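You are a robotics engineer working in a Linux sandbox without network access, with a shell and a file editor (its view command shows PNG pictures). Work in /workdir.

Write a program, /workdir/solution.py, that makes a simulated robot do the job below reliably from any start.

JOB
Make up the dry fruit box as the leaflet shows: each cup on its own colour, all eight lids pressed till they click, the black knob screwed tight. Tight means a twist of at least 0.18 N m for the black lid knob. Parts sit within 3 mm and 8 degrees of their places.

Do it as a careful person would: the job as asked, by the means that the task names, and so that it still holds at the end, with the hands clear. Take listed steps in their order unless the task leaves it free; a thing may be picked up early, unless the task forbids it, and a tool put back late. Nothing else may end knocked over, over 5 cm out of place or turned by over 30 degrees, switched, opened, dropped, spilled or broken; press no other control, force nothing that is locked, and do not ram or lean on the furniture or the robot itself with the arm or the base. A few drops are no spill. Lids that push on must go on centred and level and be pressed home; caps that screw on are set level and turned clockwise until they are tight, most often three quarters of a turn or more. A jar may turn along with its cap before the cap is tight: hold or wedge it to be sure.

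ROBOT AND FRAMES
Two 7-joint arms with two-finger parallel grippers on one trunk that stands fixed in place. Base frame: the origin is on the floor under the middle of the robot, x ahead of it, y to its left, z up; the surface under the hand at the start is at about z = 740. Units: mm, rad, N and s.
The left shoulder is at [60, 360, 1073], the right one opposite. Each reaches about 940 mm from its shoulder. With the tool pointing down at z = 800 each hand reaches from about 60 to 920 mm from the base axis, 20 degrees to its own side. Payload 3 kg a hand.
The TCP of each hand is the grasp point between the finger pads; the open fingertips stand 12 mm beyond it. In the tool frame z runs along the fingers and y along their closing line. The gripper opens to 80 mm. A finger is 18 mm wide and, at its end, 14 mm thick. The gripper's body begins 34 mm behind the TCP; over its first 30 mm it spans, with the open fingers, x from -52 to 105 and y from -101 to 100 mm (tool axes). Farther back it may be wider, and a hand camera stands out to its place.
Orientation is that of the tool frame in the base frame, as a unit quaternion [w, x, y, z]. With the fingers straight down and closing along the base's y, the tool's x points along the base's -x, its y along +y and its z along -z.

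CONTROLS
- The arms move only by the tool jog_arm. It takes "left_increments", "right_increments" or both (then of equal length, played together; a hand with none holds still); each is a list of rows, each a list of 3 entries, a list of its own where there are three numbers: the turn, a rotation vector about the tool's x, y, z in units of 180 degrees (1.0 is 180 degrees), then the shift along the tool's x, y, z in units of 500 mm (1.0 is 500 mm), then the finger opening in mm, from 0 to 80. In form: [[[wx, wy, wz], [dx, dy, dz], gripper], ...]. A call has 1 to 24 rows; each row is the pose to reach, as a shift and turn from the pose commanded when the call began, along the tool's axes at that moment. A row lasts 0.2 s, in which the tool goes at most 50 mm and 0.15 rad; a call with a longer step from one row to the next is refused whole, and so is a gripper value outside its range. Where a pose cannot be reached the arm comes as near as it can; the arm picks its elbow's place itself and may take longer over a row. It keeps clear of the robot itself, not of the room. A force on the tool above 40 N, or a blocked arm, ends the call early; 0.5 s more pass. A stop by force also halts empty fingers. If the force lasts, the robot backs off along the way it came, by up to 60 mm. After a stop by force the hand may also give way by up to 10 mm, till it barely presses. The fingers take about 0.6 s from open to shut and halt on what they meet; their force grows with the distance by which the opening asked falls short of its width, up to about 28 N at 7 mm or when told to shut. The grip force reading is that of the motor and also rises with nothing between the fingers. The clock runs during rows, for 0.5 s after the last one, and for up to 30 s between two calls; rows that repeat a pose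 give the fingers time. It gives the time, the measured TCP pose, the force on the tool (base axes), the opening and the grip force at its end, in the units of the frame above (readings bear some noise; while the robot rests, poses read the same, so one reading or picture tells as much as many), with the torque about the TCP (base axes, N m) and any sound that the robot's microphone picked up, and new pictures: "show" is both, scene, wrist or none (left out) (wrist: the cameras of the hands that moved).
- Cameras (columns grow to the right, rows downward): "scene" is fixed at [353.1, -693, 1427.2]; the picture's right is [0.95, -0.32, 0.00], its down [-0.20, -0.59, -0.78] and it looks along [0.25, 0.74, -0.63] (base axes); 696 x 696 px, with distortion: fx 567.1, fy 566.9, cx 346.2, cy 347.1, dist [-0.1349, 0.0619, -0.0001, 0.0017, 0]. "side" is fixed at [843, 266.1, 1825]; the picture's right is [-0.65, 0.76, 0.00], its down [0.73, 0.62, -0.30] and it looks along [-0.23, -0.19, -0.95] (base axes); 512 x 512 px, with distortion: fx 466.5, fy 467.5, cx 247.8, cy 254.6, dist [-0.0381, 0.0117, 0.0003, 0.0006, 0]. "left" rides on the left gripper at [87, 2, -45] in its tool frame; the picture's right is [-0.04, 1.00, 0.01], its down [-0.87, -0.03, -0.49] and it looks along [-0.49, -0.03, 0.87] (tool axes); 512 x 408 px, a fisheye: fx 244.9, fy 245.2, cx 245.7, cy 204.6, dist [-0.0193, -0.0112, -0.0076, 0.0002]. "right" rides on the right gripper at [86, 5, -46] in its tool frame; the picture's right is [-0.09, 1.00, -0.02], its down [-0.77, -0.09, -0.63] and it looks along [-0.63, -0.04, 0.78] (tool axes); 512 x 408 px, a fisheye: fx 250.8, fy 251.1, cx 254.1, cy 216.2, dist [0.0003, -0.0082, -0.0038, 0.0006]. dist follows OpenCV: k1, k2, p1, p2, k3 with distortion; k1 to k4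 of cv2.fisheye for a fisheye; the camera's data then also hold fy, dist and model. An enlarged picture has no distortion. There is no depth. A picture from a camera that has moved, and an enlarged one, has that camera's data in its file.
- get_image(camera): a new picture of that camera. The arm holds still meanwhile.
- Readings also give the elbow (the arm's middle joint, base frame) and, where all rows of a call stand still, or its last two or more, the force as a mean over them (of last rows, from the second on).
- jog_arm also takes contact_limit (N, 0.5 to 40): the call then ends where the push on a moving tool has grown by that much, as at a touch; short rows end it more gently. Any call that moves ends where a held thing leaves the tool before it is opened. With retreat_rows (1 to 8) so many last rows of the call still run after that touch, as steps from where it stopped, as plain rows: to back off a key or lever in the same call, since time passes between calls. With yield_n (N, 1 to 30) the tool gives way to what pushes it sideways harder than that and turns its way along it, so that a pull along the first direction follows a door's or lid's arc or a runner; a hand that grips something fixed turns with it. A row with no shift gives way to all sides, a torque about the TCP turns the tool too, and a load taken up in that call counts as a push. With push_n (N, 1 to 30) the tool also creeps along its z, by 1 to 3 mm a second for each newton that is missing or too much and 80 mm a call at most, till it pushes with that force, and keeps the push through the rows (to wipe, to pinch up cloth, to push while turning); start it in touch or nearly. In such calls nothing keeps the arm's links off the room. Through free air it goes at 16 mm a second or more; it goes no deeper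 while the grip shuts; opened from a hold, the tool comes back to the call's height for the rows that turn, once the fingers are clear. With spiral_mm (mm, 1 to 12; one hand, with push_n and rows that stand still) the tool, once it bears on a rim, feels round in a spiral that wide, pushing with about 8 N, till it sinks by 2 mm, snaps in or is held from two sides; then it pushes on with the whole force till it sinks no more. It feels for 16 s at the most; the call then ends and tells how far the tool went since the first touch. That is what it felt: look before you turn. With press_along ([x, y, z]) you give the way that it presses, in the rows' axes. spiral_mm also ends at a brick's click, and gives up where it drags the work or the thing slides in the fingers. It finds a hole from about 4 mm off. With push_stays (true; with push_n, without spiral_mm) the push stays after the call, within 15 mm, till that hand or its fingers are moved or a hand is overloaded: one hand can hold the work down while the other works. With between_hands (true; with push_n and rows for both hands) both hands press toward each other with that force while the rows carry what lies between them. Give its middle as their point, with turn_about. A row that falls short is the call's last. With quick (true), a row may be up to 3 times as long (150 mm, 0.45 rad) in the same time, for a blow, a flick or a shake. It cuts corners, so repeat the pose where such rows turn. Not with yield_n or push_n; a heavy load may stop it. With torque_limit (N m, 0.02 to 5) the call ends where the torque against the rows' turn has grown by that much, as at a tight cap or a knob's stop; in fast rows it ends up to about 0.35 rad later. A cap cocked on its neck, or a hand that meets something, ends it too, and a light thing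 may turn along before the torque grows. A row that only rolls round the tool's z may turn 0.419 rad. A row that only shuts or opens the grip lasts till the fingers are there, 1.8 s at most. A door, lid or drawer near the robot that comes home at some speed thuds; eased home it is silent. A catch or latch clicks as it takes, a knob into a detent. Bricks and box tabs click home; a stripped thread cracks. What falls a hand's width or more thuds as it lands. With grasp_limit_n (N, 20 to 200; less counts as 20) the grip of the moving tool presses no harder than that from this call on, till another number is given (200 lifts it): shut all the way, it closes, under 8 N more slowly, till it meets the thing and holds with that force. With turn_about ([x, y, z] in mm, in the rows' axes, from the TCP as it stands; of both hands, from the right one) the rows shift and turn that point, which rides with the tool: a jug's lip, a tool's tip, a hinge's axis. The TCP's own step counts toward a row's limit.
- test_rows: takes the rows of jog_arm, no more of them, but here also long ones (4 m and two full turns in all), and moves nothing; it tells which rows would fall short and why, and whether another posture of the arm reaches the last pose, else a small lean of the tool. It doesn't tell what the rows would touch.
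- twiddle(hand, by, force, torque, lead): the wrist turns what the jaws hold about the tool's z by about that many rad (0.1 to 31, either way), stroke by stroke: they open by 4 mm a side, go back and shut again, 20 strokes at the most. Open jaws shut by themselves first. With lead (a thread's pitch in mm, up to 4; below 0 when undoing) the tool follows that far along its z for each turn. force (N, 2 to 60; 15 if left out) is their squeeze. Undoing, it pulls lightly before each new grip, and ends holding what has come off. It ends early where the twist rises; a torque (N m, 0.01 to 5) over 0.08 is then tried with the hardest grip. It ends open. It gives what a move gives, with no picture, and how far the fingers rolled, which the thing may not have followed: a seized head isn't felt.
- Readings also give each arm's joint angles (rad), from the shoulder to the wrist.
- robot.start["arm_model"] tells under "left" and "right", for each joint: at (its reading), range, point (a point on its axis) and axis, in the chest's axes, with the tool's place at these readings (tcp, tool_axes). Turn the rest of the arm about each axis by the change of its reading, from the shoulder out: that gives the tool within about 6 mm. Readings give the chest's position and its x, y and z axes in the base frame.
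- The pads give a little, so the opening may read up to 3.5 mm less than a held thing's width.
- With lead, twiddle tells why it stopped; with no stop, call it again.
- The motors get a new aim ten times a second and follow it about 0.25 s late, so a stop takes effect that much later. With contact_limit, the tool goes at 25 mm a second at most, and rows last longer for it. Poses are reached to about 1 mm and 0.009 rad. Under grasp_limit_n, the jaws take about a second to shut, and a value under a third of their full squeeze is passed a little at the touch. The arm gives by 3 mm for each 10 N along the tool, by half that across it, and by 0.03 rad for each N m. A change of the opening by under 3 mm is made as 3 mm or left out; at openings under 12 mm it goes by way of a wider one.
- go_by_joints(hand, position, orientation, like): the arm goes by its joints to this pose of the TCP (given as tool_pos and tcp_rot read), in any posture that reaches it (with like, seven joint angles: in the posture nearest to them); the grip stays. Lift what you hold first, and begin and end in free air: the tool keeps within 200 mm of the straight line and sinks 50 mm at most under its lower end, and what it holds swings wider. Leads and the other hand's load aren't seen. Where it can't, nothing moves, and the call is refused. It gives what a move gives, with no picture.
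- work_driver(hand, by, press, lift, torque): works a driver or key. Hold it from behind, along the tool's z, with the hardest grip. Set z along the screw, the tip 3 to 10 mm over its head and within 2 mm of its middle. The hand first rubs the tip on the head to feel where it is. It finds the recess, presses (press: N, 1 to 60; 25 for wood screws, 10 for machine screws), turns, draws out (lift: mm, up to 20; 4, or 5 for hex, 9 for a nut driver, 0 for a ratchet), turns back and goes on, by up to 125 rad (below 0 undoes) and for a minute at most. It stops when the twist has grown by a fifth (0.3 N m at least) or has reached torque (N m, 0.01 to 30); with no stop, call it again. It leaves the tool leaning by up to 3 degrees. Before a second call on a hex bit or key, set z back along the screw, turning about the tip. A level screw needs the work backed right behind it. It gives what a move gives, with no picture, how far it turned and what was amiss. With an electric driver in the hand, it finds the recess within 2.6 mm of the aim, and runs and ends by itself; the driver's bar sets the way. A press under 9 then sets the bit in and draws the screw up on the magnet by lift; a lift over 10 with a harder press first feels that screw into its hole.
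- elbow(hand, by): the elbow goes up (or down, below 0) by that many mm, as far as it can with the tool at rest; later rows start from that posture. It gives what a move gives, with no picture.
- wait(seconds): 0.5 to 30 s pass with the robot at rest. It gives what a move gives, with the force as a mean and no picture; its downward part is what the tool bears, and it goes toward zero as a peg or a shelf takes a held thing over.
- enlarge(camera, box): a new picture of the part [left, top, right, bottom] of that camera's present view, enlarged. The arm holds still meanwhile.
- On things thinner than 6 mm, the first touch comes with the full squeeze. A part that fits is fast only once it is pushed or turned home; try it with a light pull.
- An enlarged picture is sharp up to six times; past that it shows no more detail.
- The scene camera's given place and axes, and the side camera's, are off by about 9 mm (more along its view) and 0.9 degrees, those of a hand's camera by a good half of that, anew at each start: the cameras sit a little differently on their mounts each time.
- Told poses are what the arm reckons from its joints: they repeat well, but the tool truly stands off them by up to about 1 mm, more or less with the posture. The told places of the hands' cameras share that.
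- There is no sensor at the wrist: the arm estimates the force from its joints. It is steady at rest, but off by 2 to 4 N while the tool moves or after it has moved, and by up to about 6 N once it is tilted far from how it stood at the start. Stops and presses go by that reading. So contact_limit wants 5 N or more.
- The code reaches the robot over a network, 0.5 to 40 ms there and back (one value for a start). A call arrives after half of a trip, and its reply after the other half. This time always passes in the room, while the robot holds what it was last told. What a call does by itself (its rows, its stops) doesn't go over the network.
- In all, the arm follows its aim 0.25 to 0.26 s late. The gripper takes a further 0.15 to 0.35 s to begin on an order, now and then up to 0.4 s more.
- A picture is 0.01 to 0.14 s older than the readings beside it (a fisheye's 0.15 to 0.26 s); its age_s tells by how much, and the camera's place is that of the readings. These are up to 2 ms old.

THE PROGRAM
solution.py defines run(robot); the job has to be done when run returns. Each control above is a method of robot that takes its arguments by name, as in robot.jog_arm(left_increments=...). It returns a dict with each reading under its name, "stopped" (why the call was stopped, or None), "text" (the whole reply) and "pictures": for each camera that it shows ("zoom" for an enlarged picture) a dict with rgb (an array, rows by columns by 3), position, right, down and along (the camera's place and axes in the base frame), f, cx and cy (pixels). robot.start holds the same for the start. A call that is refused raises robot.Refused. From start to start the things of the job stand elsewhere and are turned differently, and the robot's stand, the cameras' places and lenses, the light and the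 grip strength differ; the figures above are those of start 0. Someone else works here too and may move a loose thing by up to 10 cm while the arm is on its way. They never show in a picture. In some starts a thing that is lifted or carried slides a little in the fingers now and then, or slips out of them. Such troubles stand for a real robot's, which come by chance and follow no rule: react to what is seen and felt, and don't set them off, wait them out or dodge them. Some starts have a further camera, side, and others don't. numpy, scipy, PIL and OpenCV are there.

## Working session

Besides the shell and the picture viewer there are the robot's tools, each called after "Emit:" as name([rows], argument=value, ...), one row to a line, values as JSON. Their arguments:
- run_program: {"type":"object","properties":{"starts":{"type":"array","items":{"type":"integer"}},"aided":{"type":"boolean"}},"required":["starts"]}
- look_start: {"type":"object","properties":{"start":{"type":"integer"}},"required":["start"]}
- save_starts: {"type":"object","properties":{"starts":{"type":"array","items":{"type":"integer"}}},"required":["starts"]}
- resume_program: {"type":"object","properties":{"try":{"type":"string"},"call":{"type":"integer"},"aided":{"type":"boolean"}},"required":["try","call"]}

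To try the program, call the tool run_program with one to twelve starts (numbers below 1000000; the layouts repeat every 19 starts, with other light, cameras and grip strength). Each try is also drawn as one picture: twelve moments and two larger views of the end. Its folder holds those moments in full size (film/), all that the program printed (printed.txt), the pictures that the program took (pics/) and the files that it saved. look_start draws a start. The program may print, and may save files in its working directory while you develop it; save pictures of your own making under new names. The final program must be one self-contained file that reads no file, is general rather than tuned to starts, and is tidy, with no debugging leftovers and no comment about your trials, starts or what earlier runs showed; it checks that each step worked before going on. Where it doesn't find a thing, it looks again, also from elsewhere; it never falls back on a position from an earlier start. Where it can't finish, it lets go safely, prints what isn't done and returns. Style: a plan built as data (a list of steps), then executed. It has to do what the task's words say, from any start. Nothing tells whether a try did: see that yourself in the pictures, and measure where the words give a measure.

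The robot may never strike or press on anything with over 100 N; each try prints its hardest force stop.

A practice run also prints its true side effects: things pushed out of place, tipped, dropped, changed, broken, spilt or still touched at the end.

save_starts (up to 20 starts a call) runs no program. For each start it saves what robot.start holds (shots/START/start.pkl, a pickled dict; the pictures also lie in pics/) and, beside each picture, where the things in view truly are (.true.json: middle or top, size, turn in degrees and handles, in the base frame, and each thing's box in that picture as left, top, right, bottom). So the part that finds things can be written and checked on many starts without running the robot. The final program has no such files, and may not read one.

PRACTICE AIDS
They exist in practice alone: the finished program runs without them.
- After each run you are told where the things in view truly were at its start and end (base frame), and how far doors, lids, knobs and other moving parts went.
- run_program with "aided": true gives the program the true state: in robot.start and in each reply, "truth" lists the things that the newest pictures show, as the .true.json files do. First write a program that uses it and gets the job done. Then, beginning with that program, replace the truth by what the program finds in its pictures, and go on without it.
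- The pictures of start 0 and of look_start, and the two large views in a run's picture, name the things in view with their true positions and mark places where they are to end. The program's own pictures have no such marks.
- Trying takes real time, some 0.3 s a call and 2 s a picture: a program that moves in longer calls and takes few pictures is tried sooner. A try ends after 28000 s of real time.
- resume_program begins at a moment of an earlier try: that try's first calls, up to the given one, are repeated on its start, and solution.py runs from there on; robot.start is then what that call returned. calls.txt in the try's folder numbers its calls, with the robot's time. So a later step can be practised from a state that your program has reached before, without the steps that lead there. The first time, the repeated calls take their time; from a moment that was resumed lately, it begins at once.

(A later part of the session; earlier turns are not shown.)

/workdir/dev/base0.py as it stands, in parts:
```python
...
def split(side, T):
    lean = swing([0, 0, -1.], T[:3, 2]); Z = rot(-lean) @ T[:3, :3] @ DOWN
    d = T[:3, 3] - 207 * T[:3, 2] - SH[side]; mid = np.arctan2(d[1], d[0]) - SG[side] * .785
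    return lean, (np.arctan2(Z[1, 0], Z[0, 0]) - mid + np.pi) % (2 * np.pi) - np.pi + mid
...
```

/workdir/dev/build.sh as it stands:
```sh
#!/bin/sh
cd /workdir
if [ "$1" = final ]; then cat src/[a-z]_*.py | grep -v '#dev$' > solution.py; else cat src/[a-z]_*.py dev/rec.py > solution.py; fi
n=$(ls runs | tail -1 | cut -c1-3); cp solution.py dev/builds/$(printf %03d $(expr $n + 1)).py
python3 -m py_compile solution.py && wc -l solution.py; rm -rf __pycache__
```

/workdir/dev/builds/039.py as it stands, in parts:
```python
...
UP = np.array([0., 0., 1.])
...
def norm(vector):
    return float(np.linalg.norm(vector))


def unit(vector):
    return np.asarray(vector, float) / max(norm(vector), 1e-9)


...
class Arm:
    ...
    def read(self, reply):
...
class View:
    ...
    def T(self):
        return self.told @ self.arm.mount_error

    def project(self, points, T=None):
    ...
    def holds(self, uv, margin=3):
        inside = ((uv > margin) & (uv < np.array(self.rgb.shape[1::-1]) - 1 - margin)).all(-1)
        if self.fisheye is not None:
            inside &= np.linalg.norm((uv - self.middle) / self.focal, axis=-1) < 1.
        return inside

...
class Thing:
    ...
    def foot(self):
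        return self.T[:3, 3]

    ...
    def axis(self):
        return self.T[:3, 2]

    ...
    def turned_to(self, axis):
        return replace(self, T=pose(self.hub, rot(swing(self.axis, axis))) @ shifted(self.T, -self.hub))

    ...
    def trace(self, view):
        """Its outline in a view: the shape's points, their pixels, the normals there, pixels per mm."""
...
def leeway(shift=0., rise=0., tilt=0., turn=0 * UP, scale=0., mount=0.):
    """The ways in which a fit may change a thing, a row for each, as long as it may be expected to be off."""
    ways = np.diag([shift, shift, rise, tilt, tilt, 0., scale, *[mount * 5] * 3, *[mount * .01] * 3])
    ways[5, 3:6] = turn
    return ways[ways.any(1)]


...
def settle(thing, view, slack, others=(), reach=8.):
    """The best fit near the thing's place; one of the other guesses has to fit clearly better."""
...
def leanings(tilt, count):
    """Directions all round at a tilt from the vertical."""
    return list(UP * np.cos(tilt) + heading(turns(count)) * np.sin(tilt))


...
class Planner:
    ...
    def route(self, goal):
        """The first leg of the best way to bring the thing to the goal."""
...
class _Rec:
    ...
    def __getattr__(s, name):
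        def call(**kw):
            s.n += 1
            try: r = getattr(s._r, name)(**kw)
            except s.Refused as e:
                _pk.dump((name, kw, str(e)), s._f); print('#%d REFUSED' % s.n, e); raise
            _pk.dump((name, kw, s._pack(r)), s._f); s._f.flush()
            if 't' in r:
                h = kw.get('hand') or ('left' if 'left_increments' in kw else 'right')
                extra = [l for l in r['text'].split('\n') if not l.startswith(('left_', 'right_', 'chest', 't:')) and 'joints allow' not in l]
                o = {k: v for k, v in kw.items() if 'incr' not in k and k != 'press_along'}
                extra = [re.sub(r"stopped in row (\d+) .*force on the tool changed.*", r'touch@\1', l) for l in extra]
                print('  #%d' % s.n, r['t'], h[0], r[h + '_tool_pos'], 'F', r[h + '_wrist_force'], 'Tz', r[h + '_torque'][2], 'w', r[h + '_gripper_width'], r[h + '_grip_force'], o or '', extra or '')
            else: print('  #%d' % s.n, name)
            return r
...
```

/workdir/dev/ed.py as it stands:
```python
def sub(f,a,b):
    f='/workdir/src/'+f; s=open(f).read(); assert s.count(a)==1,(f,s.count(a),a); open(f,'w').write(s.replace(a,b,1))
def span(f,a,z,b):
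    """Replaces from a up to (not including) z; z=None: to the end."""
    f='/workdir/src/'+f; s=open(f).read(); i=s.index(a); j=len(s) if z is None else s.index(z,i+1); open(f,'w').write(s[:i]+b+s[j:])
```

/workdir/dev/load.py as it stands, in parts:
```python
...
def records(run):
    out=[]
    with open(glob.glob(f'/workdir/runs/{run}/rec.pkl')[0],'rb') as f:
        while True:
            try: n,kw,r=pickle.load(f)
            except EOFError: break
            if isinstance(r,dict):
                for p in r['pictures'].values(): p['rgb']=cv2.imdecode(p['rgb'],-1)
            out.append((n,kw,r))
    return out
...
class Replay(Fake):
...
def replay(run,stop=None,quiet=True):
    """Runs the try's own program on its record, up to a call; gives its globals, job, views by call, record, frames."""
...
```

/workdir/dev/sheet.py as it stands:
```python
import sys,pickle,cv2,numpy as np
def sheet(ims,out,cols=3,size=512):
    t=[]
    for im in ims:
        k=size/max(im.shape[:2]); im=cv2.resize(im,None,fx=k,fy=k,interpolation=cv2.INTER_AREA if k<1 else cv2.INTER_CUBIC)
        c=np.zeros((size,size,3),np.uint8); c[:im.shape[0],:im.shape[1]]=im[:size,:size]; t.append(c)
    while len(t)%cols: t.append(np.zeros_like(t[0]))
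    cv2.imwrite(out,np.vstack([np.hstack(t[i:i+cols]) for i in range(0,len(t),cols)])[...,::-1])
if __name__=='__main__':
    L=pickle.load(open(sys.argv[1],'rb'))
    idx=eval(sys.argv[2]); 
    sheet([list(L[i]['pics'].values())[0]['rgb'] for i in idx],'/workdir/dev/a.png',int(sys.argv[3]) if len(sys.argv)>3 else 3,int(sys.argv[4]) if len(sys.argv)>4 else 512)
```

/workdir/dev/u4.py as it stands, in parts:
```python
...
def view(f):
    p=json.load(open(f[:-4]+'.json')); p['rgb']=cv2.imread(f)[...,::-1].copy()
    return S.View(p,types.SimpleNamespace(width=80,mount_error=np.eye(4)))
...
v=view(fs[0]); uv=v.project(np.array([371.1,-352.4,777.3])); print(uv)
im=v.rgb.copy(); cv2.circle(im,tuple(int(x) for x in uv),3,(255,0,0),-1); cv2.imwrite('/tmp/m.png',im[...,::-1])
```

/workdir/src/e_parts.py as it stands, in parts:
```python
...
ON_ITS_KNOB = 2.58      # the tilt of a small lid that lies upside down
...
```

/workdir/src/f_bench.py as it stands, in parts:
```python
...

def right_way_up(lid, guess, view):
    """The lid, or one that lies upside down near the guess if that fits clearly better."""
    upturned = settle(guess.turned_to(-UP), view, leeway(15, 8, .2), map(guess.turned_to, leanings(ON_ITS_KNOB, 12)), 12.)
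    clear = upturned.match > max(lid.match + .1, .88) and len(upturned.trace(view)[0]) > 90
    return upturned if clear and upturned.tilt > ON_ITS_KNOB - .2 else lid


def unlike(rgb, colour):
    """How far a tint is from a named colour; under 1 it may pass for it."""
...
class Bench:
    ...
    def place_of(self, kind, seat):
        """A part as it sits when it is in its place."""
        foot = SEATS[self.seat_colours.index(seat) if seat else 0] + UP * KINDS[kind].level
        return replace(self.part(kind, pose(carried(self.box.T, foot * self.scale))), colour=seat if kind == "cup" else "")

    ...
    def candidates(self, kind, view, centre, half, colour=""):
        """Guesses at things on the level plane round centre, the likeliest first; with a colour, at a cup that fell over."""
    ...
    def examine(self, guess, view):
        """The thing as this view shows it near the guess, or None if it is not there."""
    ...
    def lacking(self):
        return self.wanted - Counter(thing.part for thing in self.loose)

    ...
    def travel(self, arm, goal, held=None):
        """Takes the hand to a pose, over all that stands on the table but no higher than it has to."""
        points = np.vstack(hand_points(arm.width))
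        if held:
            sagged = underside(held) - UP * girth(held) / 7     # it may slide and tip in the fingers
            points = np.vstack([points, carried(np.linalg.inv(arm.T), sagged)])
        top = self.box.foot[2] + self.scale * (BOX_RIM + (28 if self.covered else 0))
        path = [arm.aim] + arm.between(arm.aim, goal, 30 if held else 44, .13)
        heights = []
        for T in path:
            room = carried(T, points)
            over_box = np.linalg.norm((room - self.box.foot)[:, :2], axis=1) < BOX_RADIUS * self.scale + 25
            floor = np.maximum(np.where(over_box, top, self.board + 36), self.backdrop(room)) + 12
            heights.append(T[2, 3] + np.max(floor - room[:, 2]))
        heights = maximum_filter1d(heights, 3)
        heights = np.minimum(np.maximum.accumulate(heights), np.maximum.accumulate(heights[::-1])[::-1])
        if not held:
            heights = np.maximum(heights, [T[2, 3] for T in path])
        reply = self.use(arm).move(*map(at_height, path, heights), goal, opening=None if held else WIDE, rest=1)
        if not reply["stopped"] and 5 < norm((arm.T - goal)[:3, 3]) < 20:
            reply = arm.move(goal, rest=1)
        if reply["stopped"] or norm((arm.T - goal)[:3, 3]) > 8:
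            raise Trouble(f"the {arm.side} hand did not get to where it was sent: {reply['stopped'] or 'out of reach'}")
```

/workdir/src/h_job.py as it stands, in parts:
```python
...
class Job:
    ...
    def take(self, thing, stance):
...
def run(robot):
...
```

```bash
cd /workdir; f=runs/039_start60020/printed.txt; grep -n -i 'force\|overload' $f | cut -c1-220 | head; n=$(grep -n 'FLIP 3.264448' $f | cut -d: -f1); sed -n "$n,+45p" $f | cut -c1-170; grep 'ex lid' $f | awk '{gsub(/[\[\]]/," "); if ($3>415 && $3<475 && $4<-80 && $4>-140) print}' | head -20
```

```text
529:  #285 571.4 l [556.8, -132.0, 784.2] F [3.9, -0.6, 1.2] Tz -0.1 w 62.8 0.0  ['stops so far: 1, the hardest at 40 N', 'stopped in row 2 (left hand): the force on the tool passed its limit at 40 N (the readings are fr
FLIP 3.264448419339301
  #328 655.1 r [407.4, 251.6, 826.3] F [-0.6, 0.4, 1.4] Tz -0.08 w 79.8 0.0  ['stops so far: 1, the hardest at 40 N']
  #329 656.4 r [407.6, 251.4, 789.6] F [-1.0, 0.1, 0.1] Tz -0.07 w 70.8 0.0  ['stops so far: 1, the hardest at 40 N']
  #330 658.2 r [407.4, 252.1, 763.9] F [0.7, 0.5, 1.1] Tz 0.14 w 70.8 0.0 {'contact_limit': 7} ['stops so far: 1, the hardest at 40 N']
  #331 660.1 r [407.4, 252.2, 764.0] F [0.8, 0.7, 1.0] Tz 0.14 w 53.2 32.9  ['stops so far: 1, the hardest at 40 N']
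grip -1.7 [-0.6  1.3 -0.2]
  #332 661.4 r [408.6, 251.7, 788.1] F [0.2, 1.2, 0.4] Tz -0.01 w 53.2 32.4  ['stops so far: 1, the hardest at 40 N']
  #333 666.7 r [472.8, -118.6, 827.7] F [-1.0, -1.1, 2.7] Tz 0.03 w 53.2 32.8  ['stops so far: 1, the hardest at 40 N']
  #334 667.4 r [474.9, -119.7, 832.2] F [-0.8, -0.9, 2.0] Tz -0.12 w 53.2 32.4  ['stops so far: 1, the hardest at 40 N']
  #335 669.8 r [475.7, -118.3, 784.3] F [-1.2, -1.7, 3.9] Tz 0.27 w 53.2 32.8 {'contact_limit': 7} ['stops so far: 1, the hardest at 40 N']
  #336 671.5 r [475.7, -118.2, 784.2] F [-1.2, -1.7, 3.9] Tz 0.27 w 63.2 0.1  ['stops so far: 1, the hardest at 40 N']
  #337 672.9 r [475.7, -119.8, 846.1] F [-1.4, -2.0, 2.3] Tz 0.06 w 63.2 0.1  ['stops so far: 1, the hardest at 40 N']
  #338 674.0 r [475.7, -119.8, 846.1] F [-1.5, -1.9, 2.5] Tz 0.06 w 80.0 0.0  ['stops so far: 1, the hardest at 40 N']
  #339 678.7 r [511.0, -74.3, 1011.6] F [-1.6, -1.0, 1.5] Tz 0.1 w 80.0 0.1  ['stops so far: 1, the hardest at 40 N']
  #340 enlarge
    ex cup  [ 637.4 -194.9  745.4] 12 0.45 [92. 66. 55.] True True True
    ex cup  [ 436.3 -113.5  740.2] 0 0.28 [100.  85.  72.] True True True
    ex cup  [436.  -73.6 750.3] 27 0.31 [88. 64. 43.] True True True
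    ex cup  [ 497.1 -259.9  745.4] 8 0.38 [134. 100.  83.] True True True
    ex cup  [ 372.6 -119.8  742.9] 14 0.28 [38. 36. 35.] False True True
    ex cup  [ 608.3 -233.2  744. ] 0 0.23 [151. 121. 107.] True True True
    ex cup  [ 333.4 -135.5  751. ] 0 0.21 [66. 67. 65.] False True True
    ex cup  [355.6 -49.9 748.5] 13 0.32 [37. 34. 30.] False True True
    ex lid  [ 447.4 -117.2  744.9] 29 0.3 [115.  84.  65.] True True True
    ex lid  [431.9 -41.2 746. ] 13 0.34 [109.  78.  56.] False True True
    ex lid  [430.2 -61.  743.1] 29 0.38 [89. 67. 49.] True True True
    ex lid  [ 499.2 -267.   749.2] 26 0.32 [129.  98.  83.] True True True
    ex lid  [ 374.4 -123.5  747.8] 0 0.16 [42. 41. 40.] True True True
    ex lid  [ 406.9 -233.3  746.3] 0 0.13 [144. 134. 116.] True True True
    ex lid  [ 322.  -139.3  748.7] 0 0.19 [67. 65. 65.] True True True
    ex lid  [321.  -85.7 747.3] 14 0.21 [34. 33. 32.] True True True
    ex collar  [425.3 -51.1 737.8] 13 0.85 [219. 175.  70.] True True True
    ex collar  [433.4 -99.4 743.2] 0 0.36 [109.  96.  82.] False True True
    ex collar  [ 431.4 -125.5  747.5] 0 0.41 [112.  99.  72.] True True True
  #341 684.6 r [327.5, -540.0, 1094.5] F [-1.2, -0.2, 0.6] Tz 0.22 w 80.0 0.1  ['stops so far: 1, the hardest at 40 N']
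  #342 688.7 l [589.4, 49.8, 959.1] F [0.1, 0.1, -0.7] Tz 0.11 w 80.0 0.1  ['stops so far: 1, the hardest at 40 N']
  #343 enlarge
    ex lid  [523.8 102.7 749.4] 0 0.43 [204. 122.  65.] True True True
    ex lid  [607.8 166.6 745.3] 0 0.58 [80. 73. 64.] True False True
    ex lid  [552.1 157.7 743.8] 0 0.51 [68. 64. 56.] True False True
    ex lid  [697.1 -36.3 754.5] 0 0.44 [118. 101.  93.] True True True
    ex lid  [527.4 102.  762.1] 10 0.51 [180. 111.  63.] True True True
    ex lid  [605.5 161.7 763.4] 14 0.45 [79. 74. 64.] True True True
    ex lid  [555.  156.8 765.2] 27 0.42 [69. 65. 57.] True True True
    ex lid  [695.9 -34.4 758.1] 0 0.4 [121. 104.  96.] True True True
    ex lid  [533.5 105.3 776.6] 22 0.51 [156.  93.  53.] True True True
    ex lid    447.4 -117.2  744.9  29 0.3  115.  84.  65.  True True True
    ex lid    453.1 -117.4  744.2  14 0.32  103.  77.  58.  True True True
    ex lid    459.6 -101.7  748.8  27 0.38  137. 105.  88.  True True True
    ex lid   443.1 -86.6 745.6  7 0.3  150. 119.  96.  True True True
    ex lid    446.1 -101.9  750.1  0 0.25  139. 110.  93.  True True True
    ex lid    446.6 -110.5  744.3  11 0.39  133. 105.  86.  True True False
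    ex lid   444.8 -92.8 746.4  25 0.25  134. 105.  88.  True True True
    ex lid    452.5 -100.2  746.7  0 0.27  142. 113.  93.  True True True
    ex lid   439.7 -87.  747.2  24 0.29  134. 109.  83.  True True False
    ex lid    449.  -111.4  744.6  0 0.26  96. 71. 54.  True True True
```

View /workdir/runs/039_start60020/film.png

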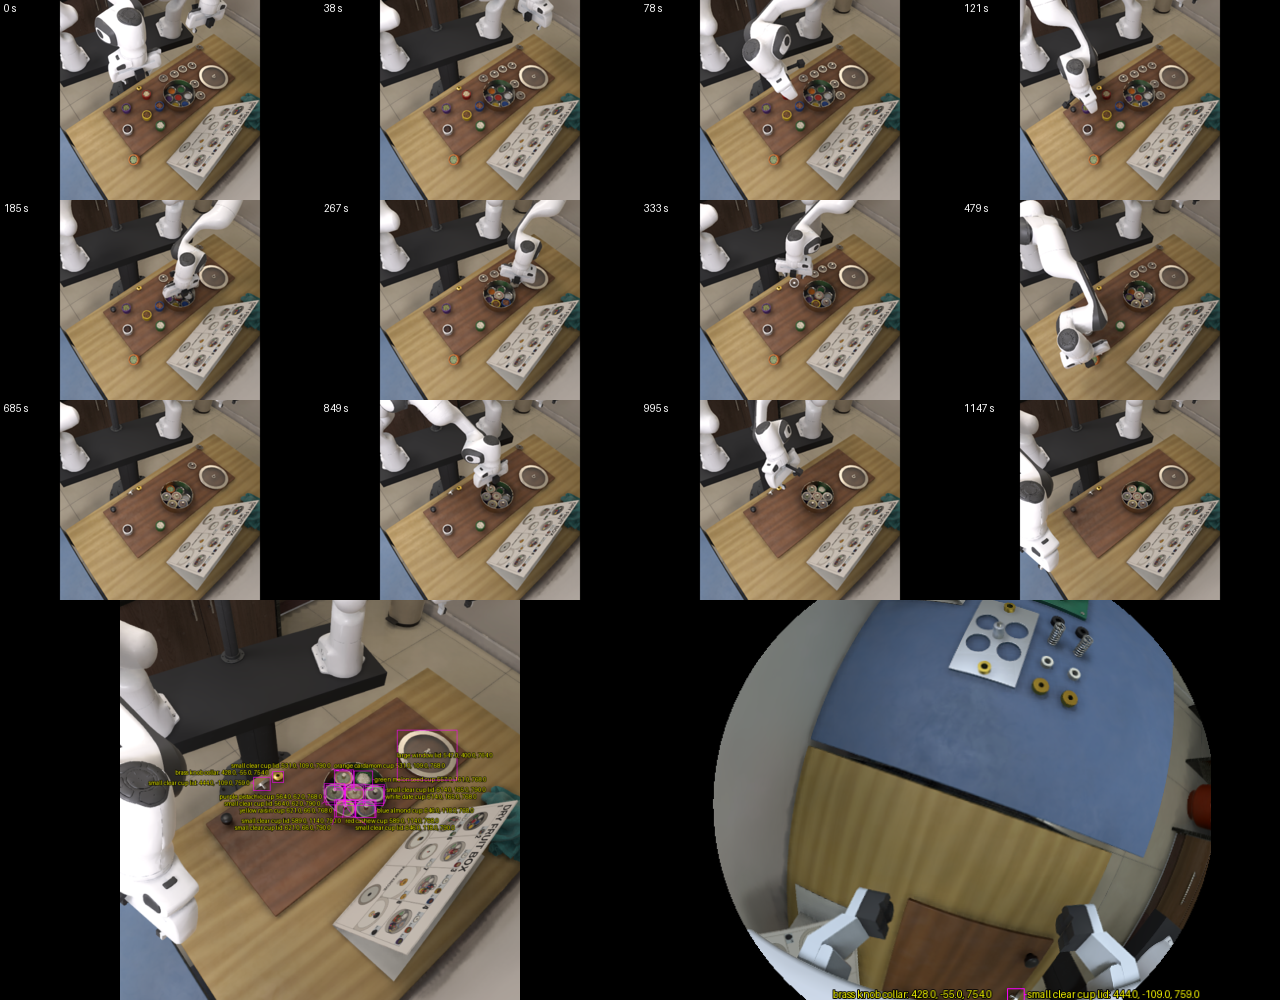

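```bash
cd /workdir; f=runs/039_start60020/printed.txt; sed -n 518,540p $f | cut -c1-420; cd dev; python3 - <<'EOF'
from load import *
g,job,views,rec,fr=replay('039_start60020',341)
v=views[340]; P=np.array([444,-109,759.]); uv=v.project(P); r=70
M=np.array([[r/300,0,uv[0]-r],[0,r/300,uv[1]-r]])
im=cv2.warpAffine(v.rgb,M,(600,600),flags=cv2.INTER_CUBIC|cv2.WARP_INVERSE_MAP)
cv2.imwrite('/tmp/m.png',im[...,::-1])
for n in range(281,288):
    nm,kw,r=rec[n]
    if nm=='jog_arm':
        print(n,len(kw.get('left_increments',[])),{k:v for k,v in kw.items() if 'incr' not in k},r['left_tool_pos'],r['left_tcp_rot'],r['left_joint angles'],r['left_elbow'],r['left_wrist_force'],r['left_torque'])
print(rec[285][2]['text'])
print(rec[285][1])
EOF
```

```text
FLIP 7.702245587757646
  #276 550.3 r [326.3, -541.3, 1093.6] F [-0.8, 0.9, 1.3] Tz 0.03 w 80.0 0.1  
  #277 555.0 l [418.9, 186.8, 827.2] F [1.9, 1.8, -0.3] Tz 0.07 w 80.0 0.0  
  #278 556.3 l [423.1, 188.7, 790.4] F [2.3, -0.3, -0.6] Tz -0.05 w 71.0 0.1  
  #279 558.0 l [423.0, 188.9, 765.0] F [-0.2, 0.1, -0.1] Tz 0.06 w 71.0 0.1 {'contact_limit': 7} 
  #280 559.9 l [423.0, 188.9, 765.1] F [-0.1, 0.2, 0.1] Tz 0.05 w 53.8 32.3  
grip -1.1 [-0.1  0.7  0.7]
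  #281 561.3 l [422.7, 188.7, 788.1] F [2.2, -1.0, -3.0] Tz -0.13 w 53.8 32.5  
  #282 566.6 l [548.8, -117.6, 858.9] F [2.0, 0.1, -0.5] Tz -0.04 w 53.8 32.6  
  #283 567.7 l [557.0, -132.0, 832.0] F [3.6, 0.4, -1.6] Tz -0.05 w 53.8 32.3  
  #284 570.1 l [556.4, -132.2, 783.1] F [1.1, 1.1, -2.1] Tz 0.19 w 53.8 32.9 {'contact_limit': 7} 
  #285 571.4 l [556.8, -132.0, 784.2] F [3.9, -0.6, 1.2] Tz -0.1 w 62.8 0.0  ['stops so far: 1, the hardest at 40 N', 'stopped in row 2 (left hand): the force on the tool passed its limit at 40 N (the readings are from after the stop); the commanded pose is now the measured one']
  #286 572.7 l [556.7, -131.4, 845.9] F [3.2, -0.2, 0.3] Tz -0.15 w 62.8 0.1  ['stops so far: 1, the hardest at 40 N']
  #287 573.8 l [556.5, -131.5, 846.1] F [3.1, -1.6, 0.4] Tz -0.23 w 79.8 0.1  ['stops so far: 1, the hardest at 40 N']
  #288 578.3 l [329.3, 539.5, 1098.3] F [-0.7, -0.7, -0.5] Tz 0.0 w 79.8 0.1  ['stops so far: 1, the hardest at 40 N']
  #289 581.6 r [582.4, -86.9, 1016.0] F [-1.1, -0.8, 1.7] Tz 0.06 w 80.0 0.1  ['stops so far: 1, the hardest at 40 N']
  #290 enlarge
    ex cup  [ 566.2 -121.8  753.7] 0 0.67 [115. 100.  90.] True True True
    ex cup  [452.6 -62.5 749.1] 30 0.23 [107.  74.  51.] True True True
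    ex cup  [ 394.1 -147.7  740.8] 0 0.25 [44. 42. 42.] False True True
    ex cup  [ 509.3 -262.2  747.9] 0 0.18 [118.  88.  70.] True True True
    ex cup  [ 684.8 -210.3  751.7] 0 0.22 [136. 106.  92.] True True True
    ex lid  [ 568.6 -123.4  773.4] 150 1.0 [159. 152. 142.] True True True
281 4 {} [422.7, 188.7, 788.1] [0.122, 0.57, 0.808, -0.089] [-0.843, 0.642, 0.866, 2.609, -1.513, 0.178, 0.173] [260.8, 491.0, 1294.1] [2.2, -1.0, -3.0] [-0.1, 0.22, -0.13]
282 24 {} [548.8, -117.6, 858.9] [-0.487, -0.286, 0.792, -0.233] [-0.192, 1.309, 1.052, 1.449, 0.084, 1.112, 1.147] [384.2, 350.0, 1114.9] [2.0, 0.1, -0.5] [-0.03, 0.33, -0.04]
283 3 {} [557.0, -132.0, 832.0] [-0.515, -0.314, 0.768, -0.213] [-0.106, 1.389, 1.014, 1.299, 0.11, 1.175, 1.201] [384.0, 323.9, 1087.0] [3.6, 0.4, -1.6] [-0.03, 0.58, -0.05]
284 9 {'contact_limit': 7} [556.4, -132.2, 783.1] [-0.515, -0.314, 0.768, -0.213] [-0.065, 1.48, 0.988, 1.215, 0.08, 1.18, 1.159] [383.0, 312.1, 1055.9] [1.1, 1.1, -2.1] [-0.15, 0.4, 0.19]
285 5 {} [556.8, -132.0, 784.2] [-0.515, -0.314, 0.769, -0.212] [-0.066, 1.477, 0.988, 1.218, 0.079, 1.178, 1.161] [383.0, 312.0, 1056.9] [3.9, -0.6, 1.2] [0.12, 0.42, -0.1]
286 4 {} [556.7, -131.4, 845.9] [-0.515, -0.315, 0.768, -0.213] [-0.117, 1.361, 1.021, 1.323, 0.12, 1.173, 1.211] [384.1, 327.1, 1096.0] [3.2, -0.2, 0.3] [0.06, 0.29, -0.15]
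287 1 {} [556.5, -131.5, 846.1] [-0.515, -0.315, 0.768, -0.213] [-0.117, 1.361, 1.021, 1.323, 0.12, 1.173, 1.211] [384.1, 327.1, 1096.0] [3.1, -1.6, 0.4] [0.17, 0.31, -0.23]
t: 571.4
left_tool_pos: [556.8, -132.0, 784.2]
left_tcp_rot: [-0.515, -0.314, 0.769, -0.212]
left_wrist_force: [3.9, -0.6, 1.2]
left_mean force: [1.45, 1.15, 0.76]
left_torque: [0.12, 0.42, -0.1]
left_gripper_width: 62.8
left_grip_force: 0.0
left_joint angles: [-0.066, 1.477, 0.988, 1.218, 0.079, 1.178, 1.161]
left_elbow: [383.0, 312.0, 1056.9]
right_tool_pos: [326.0, -542.1, 1093.5]
right_tcp_rot: [0.001, 0.002, 1.0, 0.005]
right_wrist_force: [-1.1, -0.3, 1.0]
right_mean force: [-1.2, -0.31, 0.87]
right_torque: [-0.15, -0.19, -0.16]
right_gripper_width: 80.0
right_grip_force: 0.0
right_joint angles: [-0.309, -0.768, -0.258, 2.676, -0.178, 1.225, -0.431]
right_elbow: [-101.0, -331.0, 1356.1]
left joints allow a turn about the tool's z of: [4.887, -1.047]
chest position: [-0.1, 0.0, 1073.2]
chest axes: [[1.0, 0.0, 0.0], [0.0, 1.0, 0.0], [0.0, 0.0, 1.0]]
stops so far: 1, the hardest at 40 N
stopped in row 2 (left hand): the force on the tool passed its limit at 40 N (the readings are from after the stop); the commanded pose is now the measured one
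{'left_increments': [[[-4.501581495338669e-08, -3.42952959062029e-08, 2.492487047020148e-15], [0.0, 1.1368683772161603e-16, 0.0], 62.920282516577764], [[-4.501581495338669e-08, -3.42952959062029e-08, 2.492487047020148e-15], [0.0, 1.1368683772161603e-16, 0.0], 62.920282516577764], [[-4.501581495338669e-08, -3.42952959062029e-08, 2.492487047020148e-15], [0.0, 1.1368683772161603e-16, 0.0], 62.920282516577764], [[-4.501581495338669e-08, -3.42952959062029e-08, 2.492487047020148e-15], [0.0, 1.1368683772161603e-16, 0.0], 62.920282516577764], [[-4.501581495338669e-08, -3.42952959062029e-08, 2.492487047020148e-15], [0.0, 1.1368683772161603e-16, 0.0], 62.920282516577764]]}
```

View /tmp/m.png

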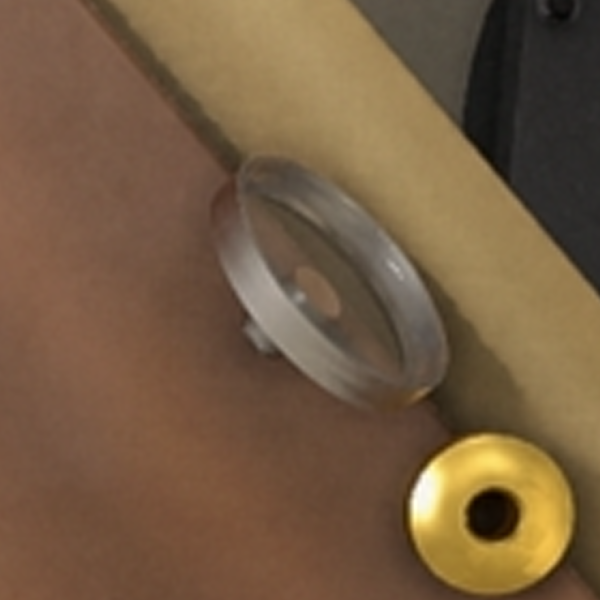

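```bash
cd /workdir/dev; python3 - <<'EOF'
from load import *
import time
g,job,views,rec,fr=replay('039_start60020',341)
exec('''
def right_way_up(lid, guess, view):
    axes = leanings(ON_ITS_KNOB, 12) + leanings(ON_ITS_KNOB - .5, 12)
    upturned = settle(guess.turned_to(-UP), view, leeway(15, 8, .2), map(guess.turned_to, axes), 12.)
    print('   up',upturned.foot.round(1),upturned.axis.round(2),round(np.degrees(upturned.tilt)),round(upturned.match,2),len(upturned.trace(view)[0]))
    clear = upturned.match > max(lid.match + .1, .88) and len(upturned.trace(view)[0]) > 90
    return upturned if clear and upturned.tilt > ON_ITS_KNOB - .7 else lid
''',g)
b=job.bench; v=views[340]
print(b.lacking(), b.board)
for c in b.candidates('lid',v,np.array([475,-118,b.board-3]),280)[:4]:
    t0=time.time(); t=b.examine(c,v); print(time.time()-t0)
    if t:
        r=g['Planner'](b,t).route(b.place_of('lid','orange')); print(r.cost, r.grip, r.arm and r.arm.side, r.put and r.put.thing.foot, r.put and r.put.thing.tilt, g['lowest'](t))
        if r.take: print(g['carried'](r.take.T,g['hand_points'](65)[0])[:,2].min())
EOF
```

```text
Counter({('lid', ''): 1}) 749.3391765344821
   up [ 500.4 -233.5  763.4] [-0.47 -0.74 -0.48] 119 0.51 112
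    ex lid  [ 498.  -234.3  744.8] 23 0.33 [112.  86.  69.] True True True
0.31541919708251953
   up [710.1 -42.4 769.9] [ 0.03  0.11 -0.99] 173 0.87 28
    ex lid  [720.4 -39.5 744.9] 0 0.58 [ 72. 114.  70.] True True True
0.1664900779724121
   up [704.1 -56.6 764.6] [ 0.04  0.89 -0.46] 117 0.67 51
    ex lid  [699.1 -47.9 743.6] 0 0.46 [77. 62. 51.] True True True
0.2635059356689453
   up [ 646.  -193.4  767.4] [-0.78 -0.45 -0.44] 116 0.53 101
    ex lid  [ 631.5 -192.6  747.3] 0 0.4 [124.  91.  76.] True True True
0.30269646644592285
```

```bash
cd /workdir/dev; python3 - <<'EOF'
from load import *
import time,io,contextlib
g,job,views,rec,fr=replay('039_start60020',341)
exec('''
def right_way_up(lid, guess, view):
    axes = leanings(ON_ITS_KNOB, 12) + leanings(ON_ITS_KNOB - .5, 12)
    upturned = settle(guess.turned_to(-UP), view, leeway(15, 8, .2), map(guess.turned_to, axes), 12.)
    print('   up',upturned.foot.round(1),upturned.axis.round(2),round(np.degrees(upturned.tilt)),round(upturned.match,2),len(upturned.trace(view)[0]))
    clear = upturned.match > max(lid.match + .1, .88) and len(upturned.trace(view)[0]) > 90
    return upturned if clear and upturned.tilt > ON_ITS_KNOB - .7 else lid
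''',g)
b=job.bench; A={a.side:a for a in job.arms}; P=np.array([444,-109,759.]); k=0
for n in range(340,len(rec)):
    nm,kw,r=rec[n]
    if nm!='enlarge': continue
    v=g['View'](r['pictures']['zoom'],A[kw['camera']]); v.opening=80
    if not v.holds(v.project(P),25): continue
    cs=[c for c in b.candidates('lid',v,np.array([475,-118,b.board-3]),280) if np.linalg.norm((c.hub-P)[:2])<35]
    print(n,len(cs))
    for c in cs:
        t=b.examine(c,v)
        if t and k<2:
            k+=1
            r=g['Planner'](b,t).route(b.place_of('lid','orange')); print('ROUTE',r.cost, r.grip, r.arm and r.arm.side, r.put and r.put.thing.foot, r.put and r.put.thing.tilt, g['lowest'](t))
            if r.take: print(g['carried'](r.take.T,g['hand_points'](65)[0])[:,2].min())
EOF
```

```text
340 1
   up [ 438.7 -117.3  760.9] [ 0.92  0.1  -0.38] 112 0.52 112
    ex lid  [ 451.8 -111.3  747.5] 26 0.34 [107.  81.  61.] True True True
346 1
   up [ 435.9 -112.   766.7] [ 0.82  0.27 -0.5 ] 120 0.95 112
    ex lid  [ 435.9 -112.   766.7] 120 0.95 [111.  99.  86.] True True True
ROUTE 6.0191236778394135 Grip(pitch=1.7, shift=0, short=0) left [ 617.14 -112.    773.16] 1.0500000497571265 739.2074955583034
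754.0988085734205
349 1
   up [457.1 -97.8 769.4] [ 0.38 -0.05 -0.92] 157 0.47 112
    ex lid  [ 452.1 -102.3  743.8] 0 0.32 [142. 112.  92.] True True True
355 2
   up [433.5 -79.5 765.3] [-0.89  0.39 -0.23] 103 0.54 112
    ex lid  [442.7 -88.7 743.7] 25 0.3 [146. 117.  95.] True True True
   up [436.5 -97.3 762.7] [-0.84 -0.37 -0.4 ] 113 0.44 112
    ex lid  [ 445.7 -114.6  750.8] 26 0.32 [150. 114.  97.] True True True
489 1
   up [441.2 -90.8 770.7] [ 0.86  0.16 -0.48] 119 0.58 112
    ex lid  [444.8 -92.3 747.1] 25 0.28 [134. 105.  88.] True True True
494 1
   up [ 437.8 -113.9  772. ] [ 0.8   0.32 -0.51] 121 0.62 112
    ex lid  [ 448.2 -112.   742.2] 0 0.23 [109.  79.  60.] False True True
511 1
   up [ 442.  -111.5  766.4] [ 0.91  0.1  -0.4 ] 114 0.59 100
    ex lid  [ 451.7 -102.4  747.5] 15 0.32 [132. 101.  80.] True True True
531 1
   up [ 439.  -111.6  766.2] [ 0.9   0.13 -0.41] 114 0.54 112
    ex lid  [ 449.2 -114.9  750.2] 0 0.22 [99. 72. 55.] True True True
```

```bash
cd /workdir/dev; python3 - <<'EOF'
from ed import *
sub('f_bench.py','''    upturned = settle(guess.turned_to(-UP), view, leeway(15, 8, .2), map(guess.turned_to, leanings(ON_ITS_KNOB, 12)), 12.)
''','''    others = map(guess.turned_to, leanings(ON_ITS_KNOB, 12) + leanings(ON_ITS_KNOB - .5, 20))
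    upturned = settle(guess.turned_to(-UP), view, leeway(15, 8, .2), others, 12.)
''')
sub('f_bench.py','upturned.tilt > ON_ITS_KNOB - .2 else','upturned.tilt > ON_ITS_KNOB - .6 else')
EOF
cat u2.py; ls ../runs/*/rec.pkl | wc -l; ls ../runs | cut -c1-3 | uniq -c | tr '\n' ' '
```

```text
from load import *
import io,contextlib,types,copy,time
N=types.ModuleType('new'); sys.modules['new']=N; src(N.__dict__)
def conv(o,C):
    n=C.__new__(C); n.__dict__.update(o.__dict__); return n
def one(run):
    rec=records(run); code=open(f'/workdir/dev/builds/{run[:3]}.py').read().split('# ---- development shim')[0]
    m=types.ModuleType('sol'); sys.modules['sol']=m; g=m.__dict__; exec(compile(code,'sol','exec'),g)
    rb=Replay(rec); ex=g['Bench'].examine; stats=[]; st=N.settle
    def settle(*a,**k):
        r=st(*a,**k)
        if a[0].upturned: stats.append((round(r.match,2),round(r.tilt,2),rb.n))
        return r
    N.settle=settle
    def examine(b,guess,v):
        r=ex(b,guess,v)
        if guess.kind=='lid':
            nb=conv(b,N.Bench); nb.box=conv(b.box,N.Thing)
            t=nb.examine(nb.part('lid',guess.T),conv(v,N.View))
            if t and t.upturned: print('FALSE',run,rb.n,t.match,t.foot,r and r.match,file=sys.stderr)
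        return r
    g['Bench'].examine=examine
    try:
        with contextlib.redirect_stdout(io.StringIO()): g['run'](rb)
    except End as e: pass
    N.settle=st
    print(run,len(stats),sorted(stats)[-3:],flush=True)
for p in sys.argv[1:]:
    for d in sorted(glob.glob(f'/workdir/runs/{p}')): one(d.split('/')[-1])
110
      1 002       1 004       3 005       4 006       2 007       1 008       2 009       3 010       1 011       1 012       1 013       4 014       4 015       6 016       9 017       1 018       4 019       8 020       1 021       1 022      11 023      12 025      12 026       8 028       2 029       1 030       1 031       4 032      10 033      12 034       6 035      12 036       2 037       2 038       3 039 
```

```bash
cd /workdir/dev; ls ../runs/03[2-5]*/rec.pkl | cut -d/ -f3 | cut -c1-3 | uniq -c; (timeout 560 python3 u2.py '033_*' '035_*' > /tmp/a.txt 2>&1 &) ; timeout 560 python3 u2.py '034_*' '032_*' 2>&1 | cut -c1-200; sleep 5; cut -c1-200 /tmp/a.txt
```

```text
      4 032
     10 033
      6 035
Traceback (most recent call last):
  File "/workdir/dev/u2.py", line 29, in <module>
    for d in sorted(glob.glob(f'/workdir/runs/{p}')): one(d.split('/')[-1])
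                                                      ~~~^^^^^^^^^^^^^^^^^^
  File "/workdir/dev/u2.py", line 7, in one
    rec=records(run); code=open(f'/workdir/dev/builds/{run[:3]}.py').read().split('# ---- development shim')[0]
  File "/workdir/dev/load.py", line 7, in records
    with open(glob.glob(f'/workdir/runs/{run}/rec.pkl')[0],'rb') as f:
              ~~~~~~~~~~~~~~~~~~~~~~~~~~~~~~~~~~~~~~~~~^^^
IndexError: list index out of range
```

```bash
cd /workdir/dev; pkill -f u2.py; sed -i "s/nb.box=conv(b.box,N.Thing)/nb.box=conv(b.box,N.Thing); nb.lacking=lambda:{('lid','')}; nb.done=nb.done or [('cup','red')]/" u2.py; (timeout 570 python3 u2.py '033_*' > /tmp/a.txt 2>&1 &) ; timeout 570 python3 u2.py '035_*' '032_*' 2>&1 | cut -c1-200; sleep 3; cut -c1-200 /tmp/a.txt
```

```text
035_start60001 34 [(0.89, 2.01, 232), (0.95, 1.97, 174), (0.95, 2.87, 41)]
FALSE 035_start60002 33 0.9078014184397163 [ 439.46 -201.9   769.25] None
035_start60002 50 [(0.92, 2.45, 49), (0.94, 2.07, 331), (1.0, 2.96, 39)]
035_start60004 74 [(0.92, 1.88, 324), (1.0, 2.84, 41), (1.0, 2.87, 170)]
035_start60009 28 [(0.87, 1.91, 224), (0.89, 1.8, 335), (0.9, 2.78, 40)]
035_start60010 28 [(0.86, 2.37, 42), (0.88, 2.79, 38), (1.0, 2.89, 42)]
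035_start60011 33 [(0.89, 2.0, 295), (0.97, 2.04, 313), (1.0, 2.87, 41)]
032_start30004 21 [(0.88, 2.77, 34), (0.89, 3.13, 34), (0.97, 2.83, 48)]
032_start30007 35 [(0.92, 1.94, 392), (0.92, 2.0, 228), (1.0, 2.87, 53)]
033_start30026 65 [(0.95, 1.87, 375), (0.95, 1.94, 301), (1.0, 2.9, 49)]
FALSE 033_start30045 35 0.8802816901408451 [ 283.15 -292.86  777.5 ] None
033_start30045 36 [(0.92, 1.96, 308), (0.95, 1.98, 326), (1.0, 2.86, 41)]
033_start39998 35 [(0.88, 2.31, 41), (0.9, 2.0, 37), (0.97, 2.84, 41)]
033_start39999 26 [(0.89, 2.0, 304), (0.97, 1.9, 213), (1.0, 2.86, 41)]
FALSE 033_start40001 36 0.9084507042253521 [ 279.88 -297.87  776.85] None
033_start40001 84 [(0.97, 2.03, 397), (0.98, 2.77, 46), (1.0, 2.88, 57)]
033_start40003 36 [(0.91, 2.74, 36), (0.95, 1.89, 39), (1.0, 2.84, 42)]
033_start40006 34 [(0.87, 2.93, 35), (0.91, 2.83, 42), (0.92, 1.94, 220)]
033_start40008 26 [(0.84, 2.35, 40), (0.84, 2.42, 40), (0.97, 2.94, 40)]
```

```bash
cd /workdir/dev; pkill -f u2.py; python3 - <<'EOF'
from ed import *
sub('f_bench.py','''    clear = upturned.match > max(lid.match + .1, .88) and len(upturned.trace(view)[0]) > 90
    return upturned if clear and upturned.tilt > ON_ITS_KNOB - .6 else lid
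''','''    in_full_view = len(upturned.trace(view)[0]) > 90 and upturned.axis @ unit(upturned.hub - view.T[:3, 3]) > .4
    better = upturned.match > max(lid.match + .1, .88) and upturned.tilt > ON_ITS_KNOB - .6
    return upturned if in_full_view and better else lid
''')
EOF
sed -i "s/if a\[0\].upturned: stats/if a[0].upturned and len(r.trace(a[1])[0])>90 and r.axis@N.unit(r.hub-a[1].T[:3,3])>.4: stats/" u2.py
(timeout 570 python3 u2.py '033_*' > /tmp/a.txt 2>&1 &) ; timeout 570 python3 u2.py '035_*' '032_*' 2>&1 | cut -c1-200; sleep 3; cut -c1-200 /tmp/a.txt
```

```text
035_start60001 17 [(0.89, 2.01, 232), (0.95, 1.97, 174), (0.95, 2.87, 41)]
035_start60002 23 [(0.92, 2.45, 49), (0.94, 2.07, 331), (1.0, 2.96, 39)]
035_start60004 30 [(0.92, 1.88, 324), (1.0, 2.84, 41), (1.0, 2.87, 170)]
035_start60009 17 [(0.87, 1.91, 224), (0.89, 1.8, 335), (0.9, 2.78, 40)]
035_start60010 17 [(0.84, 2.52, 42), (0.86, 2.37, 42), (1.0, 2.89, 42)]
035_start60011 21 [(0.89, 2.0, 295), (0.97, 2.04, 313), (1.0, 2.87, 41)]
032_start30004 14 [(0.88, 2.77, 34), (0.89, 3.13, 34), (0.97, 2.83, 48)]
033_start30026 33 [(0.95, 1.87, 375), (0.95, 1.94, 301), (1.0, 2.9, 49)]
033_start30045 17 [(0.92, 1.96, 308), (0.95, 1.98, 326), (1.0, 2.86, 41)]
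033_start39998 19 [(0.84, 2.42, 41), (0.88, 2.31, 41), (0.97, 2.84, 41)]
033_start39999 19 [(0.89, 2.0, 304), (0.97, 1.9, 213), (1.0, 2.86, 41)]
033_start40001 34 [(0.92, 1.91, 324), (0.97, 2.03, 397), (1.0, 2.88, 57)]
```

```bash
cd /workdir/dev; pkill -f u2.py; cat > u5.py <<'EOF'
from load import *
import io,contextlib,types
def one(run):
    rec=records(run); code=open(f'/workdir/dev/builds/{run[:3]}.py').read().split('# ---- development shim')[0]
    m=types.ModuleType('sol'); sys.modules['sol']=m; g=m.__dict__; exec(compile(code,'sol','exec'),g)
    rb=Replay(rec); f=g['right_way_up']; out=[]
    def w(lid,guess,view):
        r=f(lid,guess,view)
        if r is not lid or lid.match>.68: out.append((rb.n,round(lid.match,2),round(lid.tilt,1),r is not lid and (round(r.match,2),round(r.tilt,1))))
        return r
    g['right_way_up']=w
    try:
        with contextlib.redirect_stdout(io.StringIO()): g['run'](rb)
    except BaseException as e: pass
    print(run,out,flush=True)
for r in sys.argv[1:]: one(r)
EOF
python3 u5.py 039_start60023 039_start60015 & python3 u5.py 039_start60020; wait; cd ..; cat runs/03[235]*/printed.txt runs/02[568]*/printed.txt | grep '^FOUND lid' | awk '{print $NF}' | sort -n | awk '{a[NR]=$1} END{print NR, a[1],a[2],a[3],a[5],a[10],a[20],a[int(NR/2)]}'
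```

```text
039_start60023 [(170, 0.92, 0.3, False), (245, 0.69, 0.0, False), (245, 0.7, 0.4, False), (245, 0.74, 0.4, False), (247, 0.68, 0.3, (1.0, 2.6)), (316, 0.74, 0.0, (0.97, 3.1)), (417, 0.4, 0.0, (0.9, 2.6)), (429, 0.6, 0.5, (0.98, 2.6)), (440, 0.65, 0.5, (0.97, 2.6)), (509, 0.46, 0.0, (0.94, 2.6)), (521, 0.52, 0.0, (0.92, 2.6))]
039_start60020 [(180, 0.64, 0.5, (1.0, 2.6)), (193, 0.6, 0.2, (0.97, 2.6)), (290, 0.6, 0.1, (1.0, 2.6)), (391, 0.99, 0.0, False), (448, 0.82, 0.2, False), (450, 0.92, 0.2, False), (472, 0.69, 0.0, False)]
039_start60015 [(234, 0.56, 0.2, (0.98, 2.6)), (248, 0.58, 0.3, (0.95, 2.6)), (323, 0.93, 0.0, False), (329, 0.75, 0.2, (0.97, 3.1)), (344, 0.51, 0.3, (0.98, 2.6)), (451, 0.6, 0.0, (0.98, 2.6)), (466, 0.61, 0.3, (1.0, 2.6))]
280 0.75 0.76 0.79 0.82 0.88 0.9 0.95
```

```bash
cd /workdir/dev; python3 - <<'EOF'
from ed import *
sub('f_bench.py','max(lid.match + .1, .88)','max(lid.match + .18, .88)')
EOF
python3 flip.py
```

```text
1758 solution.py
```

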